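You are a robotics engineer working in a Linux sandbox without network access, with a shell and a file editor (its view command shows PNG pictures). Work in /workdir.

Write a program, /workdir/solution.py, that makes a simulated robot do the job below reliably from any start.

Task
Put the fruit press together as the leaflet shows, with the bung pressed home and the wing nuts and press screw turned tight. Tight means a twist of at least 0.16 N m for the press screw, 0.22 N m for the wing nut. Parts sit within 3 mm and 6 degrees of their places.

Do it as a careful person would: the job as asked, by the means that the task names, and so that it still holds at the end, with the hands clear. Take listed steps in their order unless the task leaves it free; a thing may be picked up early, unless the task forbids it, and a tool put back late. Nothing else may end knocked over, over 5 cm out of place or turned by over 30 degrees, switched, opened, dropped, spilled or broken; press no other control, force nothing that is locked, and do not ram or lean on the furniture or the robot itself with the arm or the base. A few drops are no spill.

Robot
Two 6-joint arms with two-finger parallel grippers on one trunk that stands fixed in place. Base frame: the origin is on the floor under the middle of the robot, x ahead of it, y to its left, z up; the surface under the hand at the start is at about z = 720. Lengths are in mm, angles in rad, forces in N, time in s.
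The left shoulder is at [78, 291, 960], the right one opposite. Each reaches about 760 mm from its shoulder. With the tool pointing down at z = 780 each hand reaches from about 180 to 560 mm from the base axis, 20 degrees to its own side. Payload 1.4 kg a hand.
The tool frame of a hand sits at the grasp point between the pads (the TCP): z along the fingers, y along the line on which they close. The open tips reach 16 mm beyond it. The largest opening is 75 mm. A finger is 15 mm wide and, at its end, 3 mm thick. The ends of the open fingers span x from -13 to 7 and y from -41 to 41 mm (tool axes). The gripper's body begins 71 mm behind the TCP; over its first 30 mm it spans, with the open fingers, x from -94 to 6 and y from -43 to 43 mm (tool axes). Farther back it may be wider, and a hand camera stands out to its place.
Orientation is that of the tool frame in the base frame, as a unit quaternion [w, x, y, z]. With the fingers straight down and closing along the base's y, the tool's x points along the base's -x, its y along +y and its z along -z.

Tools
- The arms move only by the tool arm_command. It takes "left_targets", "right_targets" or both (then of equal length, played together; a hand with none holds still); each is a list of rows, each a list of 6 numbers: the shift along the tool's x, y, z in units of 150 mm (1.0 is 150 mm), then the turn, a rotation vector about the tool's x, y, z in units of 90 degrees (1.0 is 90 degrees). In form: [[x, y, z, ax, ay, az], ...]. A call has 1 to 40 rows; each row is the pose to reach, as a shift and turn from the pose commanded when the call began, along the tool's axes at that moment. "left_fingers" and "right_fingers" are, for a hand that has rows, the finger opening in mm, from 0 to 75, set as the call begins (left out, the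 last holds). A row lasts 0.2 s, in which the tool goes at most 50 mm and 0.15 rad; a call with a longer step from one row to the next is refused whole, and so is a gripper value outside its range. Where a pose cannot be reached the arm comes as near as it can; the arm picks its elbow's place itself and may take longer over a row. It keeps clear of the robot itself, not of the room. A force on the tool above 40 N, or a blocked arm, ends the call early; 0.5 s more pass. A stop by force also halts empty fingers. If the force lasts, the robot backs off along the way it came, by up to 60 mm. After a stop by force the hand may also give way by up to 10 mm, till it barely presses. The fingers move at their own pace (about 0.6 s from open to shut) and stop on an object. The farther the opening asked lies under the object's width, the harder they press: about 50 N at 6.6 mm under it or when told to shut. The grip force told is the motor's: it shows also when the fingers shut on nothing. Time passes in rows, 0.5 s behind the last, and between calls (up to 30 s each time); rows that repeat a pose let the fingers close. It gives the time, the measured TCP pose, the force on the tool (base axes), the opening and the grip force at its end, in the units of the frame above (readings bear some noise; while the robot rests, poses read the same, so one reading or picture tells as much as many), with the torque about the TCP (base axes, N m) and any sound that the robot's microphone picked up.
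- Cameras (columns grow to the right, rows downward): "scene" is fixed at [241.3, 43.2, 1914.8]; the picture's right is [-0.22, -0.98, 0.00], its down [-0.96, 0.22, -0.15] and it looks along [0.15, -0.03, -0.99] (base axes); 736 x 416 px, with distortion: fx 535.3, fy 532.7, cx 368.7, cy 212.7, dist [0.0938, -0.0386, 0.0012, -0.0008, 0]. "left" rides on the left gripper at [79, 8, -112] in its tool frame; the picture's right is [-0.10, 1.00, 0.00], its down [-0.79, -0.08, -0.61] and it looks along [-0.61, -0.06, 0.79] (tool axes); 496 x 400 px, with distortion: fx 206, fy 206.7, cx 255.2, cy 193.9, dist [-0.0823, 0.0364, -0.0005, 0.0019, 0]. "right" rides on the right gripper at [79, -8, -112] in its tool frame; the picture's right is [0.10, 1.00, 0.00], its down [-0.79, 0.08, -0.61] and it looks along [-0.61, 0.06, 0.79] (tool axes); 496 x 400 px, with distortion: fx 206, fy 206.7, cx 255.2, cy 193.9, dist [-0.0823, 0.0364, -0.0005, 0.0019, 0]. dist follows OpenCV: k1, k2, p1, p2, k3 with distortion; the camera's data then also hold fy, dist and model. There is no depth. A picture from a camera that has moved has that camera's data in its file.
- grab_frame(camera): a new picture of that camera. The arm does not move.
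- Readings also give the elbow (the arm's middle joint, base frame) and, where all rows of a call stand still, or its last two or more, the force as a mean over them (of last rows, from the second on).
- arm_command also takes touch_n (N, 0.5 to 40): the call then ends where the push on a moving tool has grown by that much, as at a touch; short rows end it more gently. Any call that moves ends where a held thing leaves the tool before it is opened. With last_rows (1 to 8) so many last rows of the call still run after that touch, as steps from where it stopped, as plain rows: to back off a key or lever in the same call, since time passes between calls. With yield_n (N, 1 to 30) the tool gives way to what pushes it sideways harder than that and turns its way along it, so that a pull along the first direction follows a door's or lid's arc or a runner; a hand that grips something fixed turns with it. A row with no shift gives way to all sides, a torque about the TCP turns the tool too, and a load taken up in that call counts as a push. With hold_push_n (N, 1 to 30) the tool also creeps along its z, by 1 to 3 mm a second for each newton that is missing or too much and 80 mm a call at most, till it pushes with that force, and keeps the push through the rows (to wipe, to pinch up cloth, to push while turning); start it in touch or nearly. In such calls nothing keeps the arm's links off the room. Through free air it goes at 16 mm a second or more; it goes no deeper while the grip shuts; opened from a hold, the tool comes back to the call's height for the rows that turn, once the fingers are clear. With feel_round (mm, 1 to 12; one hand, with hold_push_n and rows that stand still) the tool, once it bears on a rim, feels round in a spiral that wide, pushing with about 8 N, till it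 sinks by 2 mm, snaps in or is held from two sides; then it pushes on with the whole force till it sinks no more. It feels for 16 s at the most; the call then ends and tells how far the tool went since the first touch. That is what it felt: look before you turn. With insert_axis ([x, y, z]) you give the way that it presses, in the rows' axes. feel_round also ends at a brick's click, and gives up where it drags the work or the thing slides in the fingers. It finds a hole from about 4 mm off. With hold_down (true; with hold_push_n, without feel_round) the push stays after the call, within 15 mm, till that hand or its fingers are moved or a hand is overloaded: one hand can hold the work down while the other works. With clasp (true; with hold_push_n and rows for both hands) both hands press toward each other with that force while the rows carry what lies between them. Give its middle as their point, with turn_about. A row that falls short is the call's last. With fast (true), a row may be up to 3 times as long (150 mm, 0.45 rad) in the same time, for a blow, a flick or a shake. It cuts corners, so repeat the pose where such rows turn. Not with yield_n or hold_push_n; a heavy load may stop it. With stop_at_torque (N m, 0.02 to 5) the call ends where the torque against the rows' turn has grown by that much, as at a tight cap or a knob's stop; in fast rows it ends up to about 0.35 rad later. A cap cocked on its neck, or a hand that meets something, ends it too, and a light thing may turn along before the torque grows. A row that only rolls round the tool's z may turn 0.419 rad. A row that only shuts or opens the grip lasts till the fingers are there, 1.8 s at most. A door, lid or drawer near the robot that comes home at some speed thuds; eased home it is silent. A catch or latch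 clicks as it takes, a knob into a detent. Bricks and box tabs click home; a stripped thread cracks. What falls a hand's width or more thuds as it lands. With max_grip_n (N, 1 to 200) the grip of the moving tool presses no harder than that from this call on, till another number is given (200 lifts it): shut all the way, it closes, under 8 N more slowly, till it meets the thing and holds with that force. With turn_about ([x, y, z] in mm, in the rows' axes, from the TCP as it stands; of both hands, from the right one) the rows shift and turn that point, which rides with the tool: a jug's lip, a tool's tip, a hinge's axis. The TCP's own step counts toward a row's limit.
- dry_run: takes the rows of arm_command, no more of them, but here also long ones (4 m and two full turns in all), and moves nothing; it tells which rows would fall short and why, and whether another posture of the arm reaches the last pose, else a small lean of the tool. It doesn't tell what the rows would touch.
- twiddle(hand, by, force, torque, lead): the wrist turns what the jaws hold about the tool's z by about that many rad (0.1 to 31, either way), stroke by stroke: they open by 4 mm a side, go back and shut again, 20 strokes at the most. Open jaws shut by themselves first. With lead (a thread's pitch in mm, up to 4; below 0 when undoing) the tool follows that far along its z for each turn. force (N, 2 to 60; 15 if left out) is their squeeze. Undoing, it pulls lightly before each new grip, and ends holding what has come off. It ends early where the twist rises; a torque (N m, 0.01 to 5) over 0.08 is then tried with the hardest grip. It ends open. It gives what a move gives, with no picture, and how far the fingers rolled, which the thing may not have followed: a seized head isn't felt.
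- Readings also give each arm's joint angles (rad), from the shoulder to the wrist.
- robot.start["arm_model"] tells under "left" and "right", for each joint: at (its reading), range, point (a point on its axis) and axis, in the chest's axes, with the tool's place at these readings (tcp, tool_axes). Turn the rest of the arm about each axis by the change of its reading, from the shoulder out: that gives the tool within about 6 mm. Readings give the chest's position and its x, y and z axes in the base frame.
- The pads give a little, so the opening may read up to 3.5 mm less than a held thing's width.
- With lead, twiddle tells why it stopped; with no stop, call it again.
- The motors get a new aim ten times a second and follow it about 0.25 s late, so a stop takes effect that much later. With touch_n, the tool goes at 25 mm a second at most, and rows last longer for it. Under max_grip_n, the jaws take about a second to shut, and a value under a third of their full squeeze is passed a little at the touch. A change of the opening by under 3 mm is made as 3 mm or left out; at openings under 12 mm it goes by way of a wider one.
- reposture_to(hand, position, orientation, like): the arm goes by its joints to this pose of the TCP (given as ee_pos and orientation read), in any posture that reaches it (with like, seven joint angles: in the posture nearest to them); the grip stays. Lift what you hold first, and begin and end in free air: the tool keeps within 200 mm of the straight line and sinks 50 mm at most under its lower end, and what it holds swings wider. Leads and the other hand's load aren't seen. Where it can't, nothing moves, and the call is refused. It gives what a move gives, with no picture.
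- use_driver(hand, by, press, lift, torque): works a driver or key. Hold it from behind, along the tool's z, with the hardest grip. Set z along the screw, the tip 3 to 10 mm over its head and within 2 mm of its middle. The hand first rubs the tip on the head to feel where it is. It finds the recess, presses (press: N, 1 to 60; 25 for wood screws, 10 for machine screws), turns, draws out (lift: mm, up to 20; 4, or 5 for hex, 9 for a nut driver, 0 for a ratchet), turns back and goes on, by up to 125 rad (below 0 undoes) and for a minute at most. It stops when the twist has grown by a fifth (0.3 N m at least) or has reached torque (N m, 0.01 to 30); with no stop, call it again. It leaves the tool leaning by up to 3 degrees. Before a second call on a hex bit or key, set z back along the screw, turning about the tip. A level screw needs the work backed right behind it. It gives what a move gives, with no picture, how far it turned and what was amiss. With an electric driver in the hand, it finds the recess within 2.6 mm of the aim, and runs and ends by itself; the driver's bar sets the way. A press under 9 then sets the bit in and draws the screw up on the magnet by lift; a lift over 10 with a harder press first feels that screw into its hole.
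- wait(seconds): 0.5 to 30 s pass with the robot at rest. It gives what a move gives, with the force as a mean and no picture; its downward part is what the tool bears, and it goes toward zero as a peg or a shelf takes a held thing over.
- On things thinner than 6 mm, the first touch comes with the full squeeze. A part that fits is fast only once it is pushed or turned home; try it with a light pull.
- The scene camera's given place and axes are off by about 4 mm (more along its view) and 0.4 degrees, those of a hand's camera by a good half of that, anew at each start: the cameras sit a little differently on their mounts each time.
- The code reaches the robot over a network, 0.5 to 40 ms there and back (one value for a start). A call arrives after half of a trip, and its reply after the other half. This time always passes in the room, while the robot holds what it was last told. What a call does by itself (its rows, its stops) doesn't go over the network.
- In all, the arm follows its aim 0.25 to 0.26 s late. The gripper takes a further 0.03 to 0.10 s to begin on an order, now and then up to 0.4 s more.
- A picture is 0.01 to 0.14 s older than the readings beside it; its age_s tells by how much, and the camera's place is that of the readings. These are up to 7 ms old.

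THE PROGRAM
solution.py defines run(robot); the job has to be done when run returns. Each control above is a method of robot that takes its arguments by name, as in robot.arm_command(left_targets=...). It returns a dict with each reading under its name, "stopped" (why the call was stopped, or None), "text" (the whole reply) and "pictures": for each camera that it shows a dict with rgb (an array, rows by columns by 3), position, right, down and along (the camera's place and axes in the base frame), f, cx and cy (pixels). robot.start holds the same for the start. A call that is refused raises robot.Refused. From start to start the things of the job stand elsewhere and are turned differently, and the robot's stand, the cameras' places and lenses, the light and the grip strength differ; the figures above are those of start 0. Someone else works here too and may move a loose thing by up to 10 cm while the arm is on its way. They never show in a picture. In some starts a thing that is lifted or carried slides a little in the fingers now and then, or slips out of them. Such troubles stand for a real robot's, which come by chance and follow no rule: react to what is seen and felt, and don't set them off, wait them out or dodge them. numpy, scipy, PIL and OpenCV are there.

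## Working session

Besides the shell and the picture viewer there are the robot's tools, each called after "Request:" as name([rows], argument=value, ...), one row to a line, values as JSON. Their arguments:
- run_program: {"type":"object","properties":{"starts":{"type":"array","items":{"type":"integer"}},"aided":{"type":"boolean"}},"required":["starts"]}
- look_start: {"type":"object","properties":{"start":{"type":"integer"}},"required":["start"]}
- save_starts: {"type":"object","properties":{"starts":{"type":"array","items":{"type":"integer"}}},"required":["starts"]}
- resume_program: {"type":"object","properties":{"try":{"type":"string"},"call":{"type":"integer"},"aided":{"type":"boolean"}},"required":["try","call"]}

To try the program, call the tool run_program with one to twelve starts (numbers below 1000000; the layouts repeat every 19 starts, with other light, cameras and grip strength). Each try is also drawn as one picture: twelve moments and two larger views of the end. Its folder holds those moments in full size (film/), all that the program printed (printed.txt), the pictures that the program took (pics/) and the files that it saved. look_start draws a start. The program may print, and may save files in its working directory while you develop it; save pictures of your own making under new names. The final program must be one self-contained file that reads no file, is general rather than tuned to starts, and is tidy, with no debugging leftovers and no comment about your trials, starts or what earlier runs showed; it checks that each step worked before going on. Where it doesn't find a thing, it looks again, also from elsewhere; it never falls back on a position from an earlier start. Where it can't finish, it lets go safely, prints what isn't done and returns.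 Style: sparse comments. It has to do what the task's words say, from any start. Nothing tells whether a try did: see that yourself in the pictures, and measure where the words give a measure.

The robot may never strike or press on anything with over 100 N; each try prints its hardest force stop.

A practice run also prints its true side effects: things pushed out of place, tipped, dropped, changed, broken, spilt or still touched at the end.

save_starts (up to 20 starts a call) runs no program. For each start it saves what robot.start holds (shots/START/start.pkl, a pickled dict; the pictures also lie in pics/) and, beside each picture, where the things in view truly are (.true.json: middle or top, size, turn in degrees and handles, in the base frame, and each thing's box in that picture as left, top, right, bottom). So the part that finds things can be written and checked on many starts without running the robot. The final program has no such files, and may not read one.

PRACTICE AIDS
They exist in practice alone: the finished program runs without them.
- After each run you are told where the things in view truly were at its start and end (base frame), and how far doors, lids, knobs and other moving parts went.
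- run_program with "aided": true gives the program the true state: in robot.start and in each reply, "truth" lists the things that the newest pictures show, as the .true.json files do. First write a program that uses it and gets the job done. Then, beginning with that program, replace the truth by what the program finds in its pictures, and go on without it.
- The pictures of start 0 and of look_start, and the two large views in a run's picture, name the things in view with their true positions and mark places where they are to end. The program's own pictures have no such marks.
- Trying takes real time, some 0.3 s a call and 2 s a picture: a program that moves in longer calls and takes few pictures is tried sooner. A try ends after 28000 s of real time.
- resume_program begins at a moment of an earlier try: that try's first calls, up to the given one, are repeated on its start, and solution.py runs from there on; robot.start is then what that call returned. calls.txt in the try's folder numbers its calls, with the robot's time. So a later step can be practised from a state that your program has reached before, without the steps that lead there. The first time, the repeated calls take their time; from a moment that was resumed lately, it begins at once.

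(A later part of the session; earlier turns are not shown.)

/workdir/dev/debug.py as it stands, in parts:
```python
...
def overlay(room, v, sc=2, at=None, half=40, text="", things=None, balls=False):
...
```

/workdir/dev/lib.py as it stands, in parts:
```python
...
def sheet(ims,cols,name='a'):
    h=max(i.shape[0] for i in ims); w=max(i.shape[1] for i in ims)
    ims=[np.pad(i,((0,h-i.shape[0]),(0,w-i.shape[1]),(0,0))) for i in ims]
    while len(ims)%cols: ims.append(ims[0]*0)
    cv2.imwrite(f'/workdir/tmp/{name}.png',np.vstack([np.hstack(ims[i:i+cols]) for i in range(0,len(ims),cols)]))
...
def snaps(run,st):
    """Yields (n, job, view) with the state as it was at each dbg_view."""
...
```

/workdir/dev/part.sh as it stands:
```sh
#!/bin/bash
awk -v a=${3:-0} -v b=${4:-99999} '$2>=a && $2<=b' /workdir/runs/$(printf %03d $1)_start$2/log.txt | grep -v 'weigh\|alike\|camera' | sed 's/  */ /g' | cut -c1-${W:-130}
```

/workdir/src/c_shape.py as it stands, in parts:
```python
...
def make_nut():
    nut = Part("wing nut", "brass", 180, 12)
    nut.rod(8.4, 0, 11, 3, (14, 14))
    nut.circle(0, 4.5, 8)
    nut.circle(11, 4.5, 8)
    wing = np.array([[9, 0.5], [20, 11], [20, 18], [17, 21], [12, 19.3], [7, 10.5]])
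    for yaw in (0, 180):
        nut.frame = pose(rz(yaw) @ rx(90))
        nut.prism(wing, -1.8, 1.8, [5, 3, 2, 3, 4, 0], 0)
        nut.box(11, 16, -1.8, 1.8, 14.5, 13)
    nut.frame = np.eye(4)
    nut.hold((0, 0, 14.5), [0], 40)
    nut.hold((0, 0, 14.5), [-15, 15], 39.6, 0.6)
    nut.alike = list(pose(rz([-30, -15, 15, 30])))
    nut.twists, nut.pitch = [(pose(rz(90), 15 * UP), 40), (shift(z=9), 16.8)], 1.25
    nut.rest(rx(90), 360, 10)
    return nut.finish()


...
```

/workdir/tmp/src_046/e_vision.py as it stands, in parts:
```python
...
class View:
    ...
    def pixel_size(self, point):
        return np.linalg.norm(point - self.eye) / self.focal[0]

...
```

View /workdir/tmp/a.png

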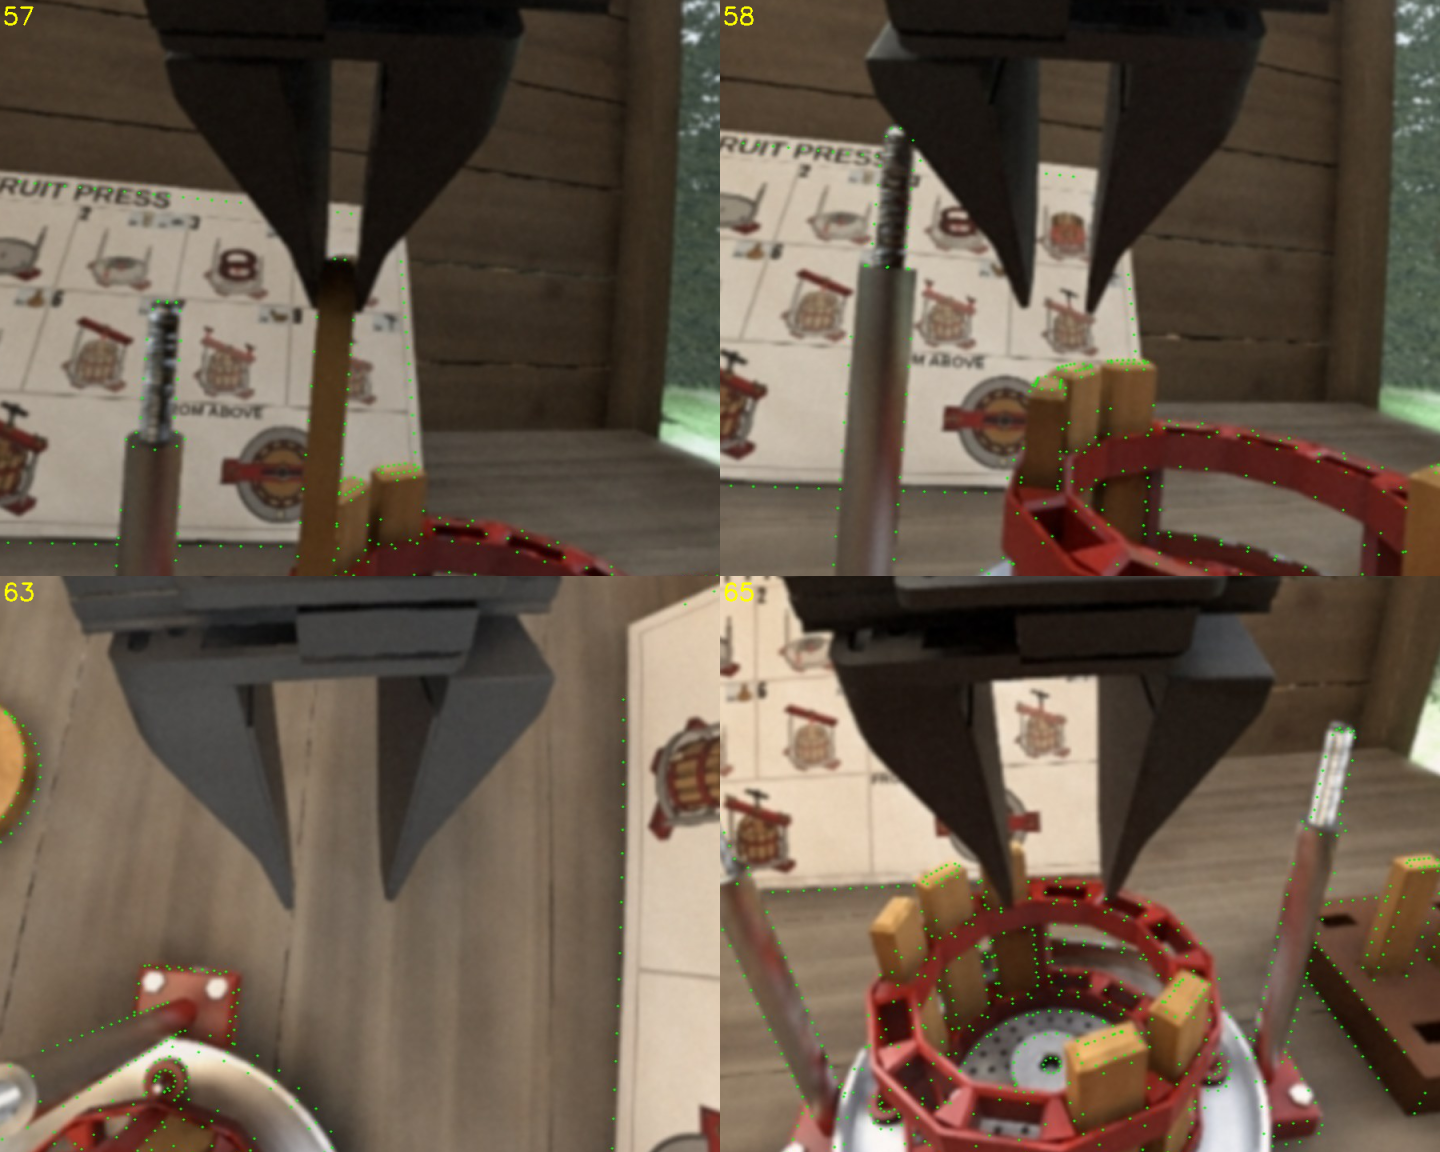

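```bash
cd /workdir && W=170 dev/part.sh 48 0 915 1400 | grep -v -E "try |in hand|settled|lower|FIND wing nut\[\?|FIND\?| off |PLACED|wiggle" | sed -E 's/^[0-9]+\///; s/wing nut/nut/g; s/carries/c/; s/tilts//' | cut -c1-150 | head -120
```

```text
114 918 ram at [ 1.66 -0.74 0. ] [ 1.66 -0.04 0.04] 0.60 53
115 925 ram at [ 1.82 -0.79 0. ] [ 0.22 -0.76 0.04] 0.60 54
116 930 SAVE 15 press ram
116 930 plan nut 6.47 c 2 left  (hd 1 tilt 45) (hd 60 tilt 45) width 40.00 to [394.8 320.9 728.4 yaw 150.0 slant 90.0]
117 934 spot nut[403.7 -5.0 728.7 yaw 89.5 slant 90.0] 0.58 48 0.84
118 936 spot nut[403.4 -5.4 728.8 yaw 92.1 slant 89.9] 0.63 75 0.28
118 941 at grasp [-0.45 -0.53 -0.31]
118 942 on table [ 0.28 -0.55 2.77] 1.56
118 944 gap 38.80 40.00 [-0.91 0.68 1.77]
118 947 STOPPED stopped in row 10 (left hand): the held thing left the tool; the commanded pose is now the measured one []
118 947 SOUND [('heard', 'thud')]
118 950 FAILED the arm was stopped
120 962 FIND nut[450.3 -12.0 728.4 yaw 104.2 slant 89.5]
120 962 plan nut 5.51 c 1 left  (hd -75 tilt -0) (hd -75 tilt -0) width 21.35 to [389.8 327.4 728.3 yaw 104.2 slant 89.5]
121 975 spot nut[447.8 -11.6 728.4 yaw 101.0 slant 89.6] 0.58 81 0.83
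122 978 spot nut[447.9 -11.9 728.6 yaw 103.4 slant 89.6] 0.64 70 0.83
122 987 at grasp [ -1.66 0.22 -13.17]
122 988 on table [ -1.3 0.18 -12.64] 1.71
122 991 gap 0.00 21.35 [-0.42 1.94 2.94]
122 992 FAILED the nut was missed
122 995 plan nut 4.53 c 1 right  (hd 15 tilt 50) (hd -30 tilt 50) width 39.47 to [331.0 -104.5 728.4 yaw 58.4 slant 89.6]
123 1008 spot nut[445.4 -10.7 728.6 yaw 102.0 slant 89.6] 0.33 23 0.01
124 1010 spot nut[438.9 -13.3 728.7 yaw 105.6 slant 89.4] 0.28 79 0.27
124 1017 at grasp [-0.45 0.58 0.47]
124 1018 on table [0.4 1.37 3.47] 0.85
124 1022 gap 0.70 39.47 [-1.87 3.49 3.9 ]
124 1023 FAILED the nut was missed
124 1026 plan nut 3.85 c 1 right  (hd -75 tilt -10) (hd 60 tilt -10) width 21.32 to [329.2 -115.1 728.3 yaw -119.4 slant 89.4]
125 1036 spot nut[444.6 -14.0 728.7 yaw 106.1 slant 89.4] 0.17 93 0.02
125 1036 absent nut[444.6 -14.0 728.7 yaw 106.1 slant 89.4]
125 1036 FAILED the nut is not where it was
127 1039 FIND nut[420.7 -23.9 728.4 yaw 154.4 slant 90.1]
127 1039 plan nut 2.20 c 1 right  (hd 142 tilt -0) (hd 142 tilt -0) width 25.76 to [335.5 -119.5 728.3 yaw 154.4 slant 90.1]
128 1050 spot nut[424.5 -25.2 728.5 yaw 155.0 slant 90.1] 0.69 93 0.78
129 1052 spot nut[424.4 -26.0 728.6 yaw 155.3 slant 90.0] 0.73 75 0.84
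129 1060 at grasp [-0.73 0.05 -0.14]
129 1061 on table [0.13 0.02 4.94] 2.36
129 1065 gap 15.40 25.76 [-2.52 -2.75 4.62]
131 1081 FIND nut[339.9 -113.5 728.5 yaw 162.0 slant 90.3]
131 1081 plan nut 4.33 c 1 left  (hd -108 tilt 40) (hd 121 tilt -31) width 39.60 to [400.0 330.0 722.9 yaw 45.0 slant 20.0]
132 1092 spot nut[338.2 -116.9 728.5 yaw 165.9 slant 90.3] 0.60 86 0.51
133 1094 spot nut[337.4 -116.3 728.7 yaw 167.4 slant 90.3] 0.63 86 0.41
133 1100 at grasp [-0.04 -0.04 0.97]
133 1101 on table [ 0.04 -0.09 1.33] 1.45
133 1103 gap 14.60 39.60 [-2.07 2.77 0.63]
133 1104 FAILED the nut was missed
133 1106 plan nut 4.04 c 1 right  (hd 78 tilt -10) (hd 77 tilt 51) width 39.60 to [340.0 -110.0 724.2 yaw 180.0 slant 30.0]
134 1116 spot nut[337.2 -116.4 728.7 yaw 165.7 slant 90.3] 0.12 85 0.00
134 1116 absent nut[337.2 -116.4 728.7 yaw 165.7 slant 90.3]
134 1116 FAILED the nut is not where it was
136 1119 FIND nut[330.2 -149.2 728.5 yaw -14.1 slant 90.0]
136 1119 plan nut 4.79 c 1 right  (hd 76 tilt 25) (hd 135 tilt -35) width 40.00 to [340.0 -110.0 724.2 yaw 45.0 slant 30.0]
137 1122 spot nut[329.2 -149.9 728.5 yaw -14.7 slant 90.0] 0.48 85 0.72
138 1124 spot nut[327.6 -149.8 728.3 yaw -12.3 slant 90.1] 0.40 84 0.72
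138 1130 at grasp [2.16 1.1 1.07]
138 1131 on table [3.38 1.53 3.67] 1.84
138 1134 gap 38.80 40.00 [0.3 1.02 3.69]
139 1150 SAVE 16 cross beam
139 1150 plan nut 3.92 c 1 right  (hd 90 tilt 35) (hd -0 tilt 35) width 26.77 to [402.7 -319.9 728.3 yaw -14.7 slant 89.1]
140 1157 spot nut[477.2 -33.5 728.7 yaw 81.4 slant 88.9] 0.53 59 0.65
141 1160 spot nut[476.4 -32.6 728.6 yaw 78.8 slant 88.9] 0.49 22 0.46
141 1166 at grasp [-1.04 -0.77 -0.45]
141 1167 on table [1.19 0.28 3.01] 1.59
141 1171 gap 10.90 26.77 [10.69 -3.52 2.66]
143 1190 FIND nut[400.5 -326.3 728.5 yaw -2.2 slant 90.2]
143 1190 plan nut 3.72 c 1 right  (hd -92 tilt -20) (hd 76 tilt 51) width 39.60 to [400.0 -330.0 722.9 yaw 180.0 slant 20.0]
144 1194 spot nut[401.3 -324.8 728.4 yaw -2.0 slant 90.2] 0.71 80 0.53
145 1196 spot nut[401.2 -325.2 728.4 yaw -2.7 slant 90.2] 0.66 79 0.51
145 1201 at grasp [ 1.33 -0.86 0.64]
145 1202 on table [-1.32 0.29 2.57] 2.00
145 1204 gap 38.00 39.60 [-2.79 -0.14 2.23]
146 1224 SAVE 17 cross beam
146 1224 plan cross beam 3.27 c 1 left  (hd -90 tilt -15) (hd 90 tilt -15) width 32 to [494.8 107.6 873.9 yaw -90.1 slant 0.0]
147 1231 spot cross beam[362.8 96.7 720.5 yaw 89.9 slant 0.0] 0.81 116 0.61
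148 1234 spot cross beam[363.1 97.2 720.4 yaw 89.9 slant 0.0] 0.84 104 0.50
148 1238 at grasp [-0.76 0.27 -0.48]
148 1239 gap 31.80 32 [-0.54 -0.02 -0.87]
151 1266 SAVE 18 cross beam
151 1266 plan nut 2.36 c 1 left  (hd -45 tilt 20) (hd -45 tilt 20) width 40.00 to [494.9 207.6 896.9 yaw 44.9 slant 0.0]
152 1271 spot nut[346.1 -118.9 720.0 yaw 61.4 slant 0.0] 0.33 85 0.30
152 1271 FAILED the nut lies otherwise
152 1271 plan nut 2.56 c 1 left  (hd -29 tilt 35) (hd -75 tilt 35) width 40.00 to [494.9 207.6 896.9 yaw 14.9 slant 0.0]
153 1274 spot nut[344.3 -120.2 720.0 yaw 62.4 slant 0.0] 0.28 85 0.32
154 1276 spot nut[347.9 -125.0 719.9 yaw 92.5 slant 0.0] 0.18 78 0.36
154 1276 FAILED the nut is not where it was
156 1289 FIND nut[346.0 -116.6 728.4 yaw 42.5 slant 90.0]
156 1289 plan nut 4.25 c 1 right  (hd 132 tilt 25) (hd -45 tilt -35) width 40.00 to [320.0 -10.0 724.2 yaw -135.0 slant 30.0]
157 1293 spot nut[348.7 -117.4 728.3 yaw 43.0 slant 90.0] 0.46 85 0.60
158 1295 spot nut[351.2 -121.0 728.3 yaw 43.0 slant 90.0] 0.34 84 0.72
158 1298 at grasp [-0.1 -0.43 0.67]
158 1299 on table [0.42 0.6 5.11] 2.01
158 1301 gap 38.80 40.00 [0.63 1.12 4.59]
159 1321 plan nut 2.21 c 1 left  (hd -45 tilt 15) (hd -45 tilt 15) width 40.00 to [494.9 207.6 896.9 yaw -135.1 slant 0.0]
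160 1330 spot nut[327.7 -12.6 720.0 yaw -132.0 slant 0.0] 0.09 87 0.00
160 1330 absent nut[327.7 -12.6 720.0 yaw -132.0 slant 0.0]
160 1330 FAILED the nut is not where it was
162 1334 FIND nut[311.7 -7.1 728.3 yaw -143.2 slant 90.2]
162 1334 plan nut 3.57 c 1 left  (hd -53 tilt 35) (hd 90 tilt -35) width 40.00 to [400.0 330.0 722.9 yaw 0.0 slant 20.0]
163 1339 spot nut[312.4 -4.6 728.2 yaw -137.7 slant 90.3] 0.42 86 0.47
164 1341 spot nut[312.7 -4.2 728.1 yaw -132.9 slant 90.3] 0.28 85 0.53
164 1346 at grasp [-0.63 -0.17 -0.02]
164 1347 on table [-0.26 -0.14 1.01] 0.84
164 1349 gap 38.80 40.00 [0.61 0.85 0.85]
165 1368 plan nut 2.21 c 1 left  (hd -90 tilt 20) (hd -75 tilt 20) width 40.00 to [494.9 207.6 896.9 yaw 14.9 slant 0.0]
166 1375 spot nut[401.6 328.3 720.0 yaw 31.4 slant 0.0] 0.19 85 0.34
166 1375 FAILED the nut is not where it was
168 1378 FIND nut[402.1 328.6 728.4 yaw -3.8 slant 89.9]
168 1378 plan nut 4.29 c 1 left  (hd 86 tilt 30) (hd -103 tilt -31) width 39.60 to [400.0 330.0 724.2 yaw 180.0 slant 30.0]
169 1385 spot nut[401.0 328.3 728.4 yaw -2.8 slant 89.9] 0.70 84 0.61
170 1387 spot nut[400.6 328.5 728.4 yaw -3.3 slant 89.9] 0.65 85 0.67
170 1392 at grasp [-0.37 -0.15 -0.14]
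170 1393 on table [0.11 0.38 0.87] 0.53
170 1395 gap 38.30 39.60 [ 2.85 -0.03 1.01]
```

```bash
cd /workdir && cat dev/snaps.py; cat > dev/t51.py <<'EOF'
from lib import *
# crops of overlays round the nearest nut/bung: RUN START name n...
run,st,name=int(sys.argv[1]),int(sys.argv[2]),sys.argv[3]; ns=list(map(int,sys.argv[4:])); ims=[]
for n,h,v in snaps(run,st):
    if n in ns:
        c=[t for t in h.room.things if t.part.name==name and (t.found or t.last_seen is not None)]
        P=min([t.middle if t.found else t.last_seen for t in c],key=lambda p:np.linalg.norm(p-v.eye))
        half=int(45/v.pixel_size(P)); sc=max(1,round(150/half))
        ims.append(cv2.resize(overlay(h.room,v,sc,P,half,n),(300,300)))
    if n>max(ns): break
sheet(ims,6)
EOF
cd dev; time python3 snaps.py 48 0 | tail -2; python3 t51.py 48 0 "wing nut" 122 123 124 125 133 137 138 139 146 152 153 154 157 158 159 160 163 164 165 166
```

```text
# snaps.py RUN START : pickles (view, state) for every dbg_view of a run -> tmp/vRUN_START.pkl
from lib import *
run,st=sys.argv[1:3]; until=int(sys.argv[3]) if len(sys.argv)>3 else 1e9
out=[]
def hook(G,room,v):
    th=room.things; ref=lambda x: None if x is None else x.side if isinstance(x,G['Arm']) else th.index(x)
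    out.append(dict(n=DEV['n'],side=v.mount.side,view={k:a for k,a in vars(v).items() if k not in('mount','maps','root','rgb')},rgb=v.rgb.astype(np.float16),
        things=[(t.local,ref(t.holder)) for t in th],arms=[{k:(ref(a_) if k=='cargo' else a_) for k,a_ in vars(a).items() if k not in('robot','chain')} for a in room.arms]))
    out[-1]=pickle.loads(pickle.dumps(out[-1]))
replay(run,st,until,hook); pickle.dump(out,open(f'/workdir/tmp/v{run}_{st}.pkl','wb'))
replay end: Can't pickle <class 'Arm'>: attribute lookup Arm on builtins failedTraceback (most recent call last):
  File "/workdir/dev/snaps.py", line 10, in <module>
    replay(run,st,until,hook); pickle.dump(out,open(f'/workdir/tmp/v{run}_{st}.pkl','wb'))
                               ~~~~~~~~~~~^^^^^^^^^^^^^^^^^^^^^^^^^^^^^^^^^^^^^^^^^^^^^^^^
_pickle.PicklingError: Can't pickle <class 'Arm'>: attribute lookup Arm on builtins failed

real	0m21.319s
user	0m20.824s
sys	0m0.705s
Traceback (most recent call last):
  File "/workdir/dev/t51.py", line 4, in <module>
    for n,h,v in snaps(run,st):
                 ~~~~~^^^^^^^^
  File "/workdir/dev/lib.py", line 56, in snaps
    for s in pickle.load(open(f,'rb')):
             ~~~~~~~~~~~^^^^^^^^^^^^^^
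EOFError: Ran out of input
```

```bash
cd /workdir; wc -l src/*.py; ls exp dev runs | head -150
```

```text
   145 src/a_geometry.py
    82 src/b_kinematics.py
   335 src/c_shape.py
   272 src/d_arm.py
   436 src/e_vision.py
   271 src/f_plan.py
   274 src/g_job.py
   294 src/h_carry.py
   205 src/i_turn.py
   185 src/j_steps.py
  2499 total
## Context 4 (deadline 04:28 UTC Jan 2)
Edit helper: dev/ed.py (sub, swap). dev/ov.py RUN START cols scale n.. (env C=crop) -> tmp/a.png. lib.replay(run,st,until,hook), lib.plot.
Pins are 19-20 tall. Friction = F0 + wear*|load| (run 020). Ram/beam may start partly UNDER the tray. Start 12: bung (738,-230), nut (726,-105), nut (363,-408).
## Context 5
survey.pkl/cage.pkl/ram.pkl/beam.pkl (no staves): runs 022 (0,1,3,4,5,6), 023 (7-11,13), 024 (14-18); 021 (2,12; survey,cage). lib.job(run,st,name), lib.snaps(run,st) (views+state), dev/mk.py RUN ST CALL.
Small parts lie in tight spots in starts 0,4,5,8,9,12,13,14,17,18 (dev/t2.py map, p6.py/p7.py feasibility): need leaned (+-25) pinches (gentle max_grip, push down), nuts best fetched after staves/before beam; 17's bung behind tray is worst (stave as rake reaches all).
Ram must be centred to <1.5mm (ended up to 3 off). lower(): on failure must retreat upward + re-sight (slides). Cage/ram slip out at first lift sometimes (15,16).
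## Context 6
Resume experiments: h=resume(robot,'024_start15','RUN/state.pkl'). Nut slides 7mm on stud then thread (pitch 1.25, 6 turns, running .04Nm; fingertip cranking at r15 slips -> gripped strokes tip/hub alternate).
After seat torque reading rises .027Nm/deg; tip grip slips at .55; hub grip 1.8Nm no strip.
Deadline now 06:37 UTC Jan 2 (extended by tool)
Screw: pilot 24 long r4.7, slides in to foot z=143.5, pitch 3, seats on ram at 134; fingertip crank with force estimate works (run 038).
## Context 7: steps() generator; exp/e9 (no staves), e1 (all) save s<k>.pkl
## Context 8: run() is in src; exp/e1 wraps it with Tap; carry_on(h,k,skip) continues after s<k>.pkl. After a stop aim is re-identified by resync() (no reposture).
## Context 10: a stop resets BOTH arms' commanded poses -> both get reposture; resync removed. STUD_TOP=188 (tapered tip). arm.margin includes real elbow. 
dev:
b1.py
base0.py
brief.sh
cams.py
debug.py
e1.py
ed.py
f1.py
f2.py
geo.py
j1.py
k1.py
k2.py
k3.py
k4.py
kin.py
l1.py
lib.py
m1.py
m2.py
m3.py
m4.py
m5.py
m6.py
m7.py
m8.py
m9.py
meas.py
meas_old.py
mk.py
models.py
mont.py
ov.py
p1.py
p10.py
p2.py
p3.py
p4.py
p5.py
p6.py
p7.py
p8.py
p9.py
part.sh
poses5.pkl
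poses8.pkl
r1.py
show.py
snaps.py
t1.py
t2.py
t20.py
t21.py
t22.py
t23.py
t24.py
t3.py
t30.py
t31.py
t32.py
t33.py
t34.py
t40.py
t41.py
t42.py
t43.py
t44.py
t45.py
t46.py
t47.py
t48.py
t49.py
t50.py
t51.py
v1.py
v2.py
v3.py
v4.py
v5.py
v6.py
v7.py
vis.py

exp:
bung.py
data1.py
e1.py
e10.py
e2.py
e3.py
e4.py
e5.py
e6.py
e7.py
e8.py
e9.py
fric.py
fric2.py
simple.py
stiff.py
survey.py

runs:
002_start1
003_start0
004_start0
005_start1
006_start1
007_start1
008_start10
008_start12
008_start13
008_start2
008_start3
008_start4
008_start5
008_start7
008_start8
008_start9
009_start3
010_start9
011_start10
011_start2
011_start7
011_start8
012_start2
013_start8
014_start2
015_start2
016_start2
017_start2
018_start2
018_start7
019_start12
019_start2
020_start3
020_start6
020_start9
021_start12
021_start2
022_start0
022_start1
022_start3
022_start4
022_start5
022_start6
023_start10
023_start11
023_start13
```

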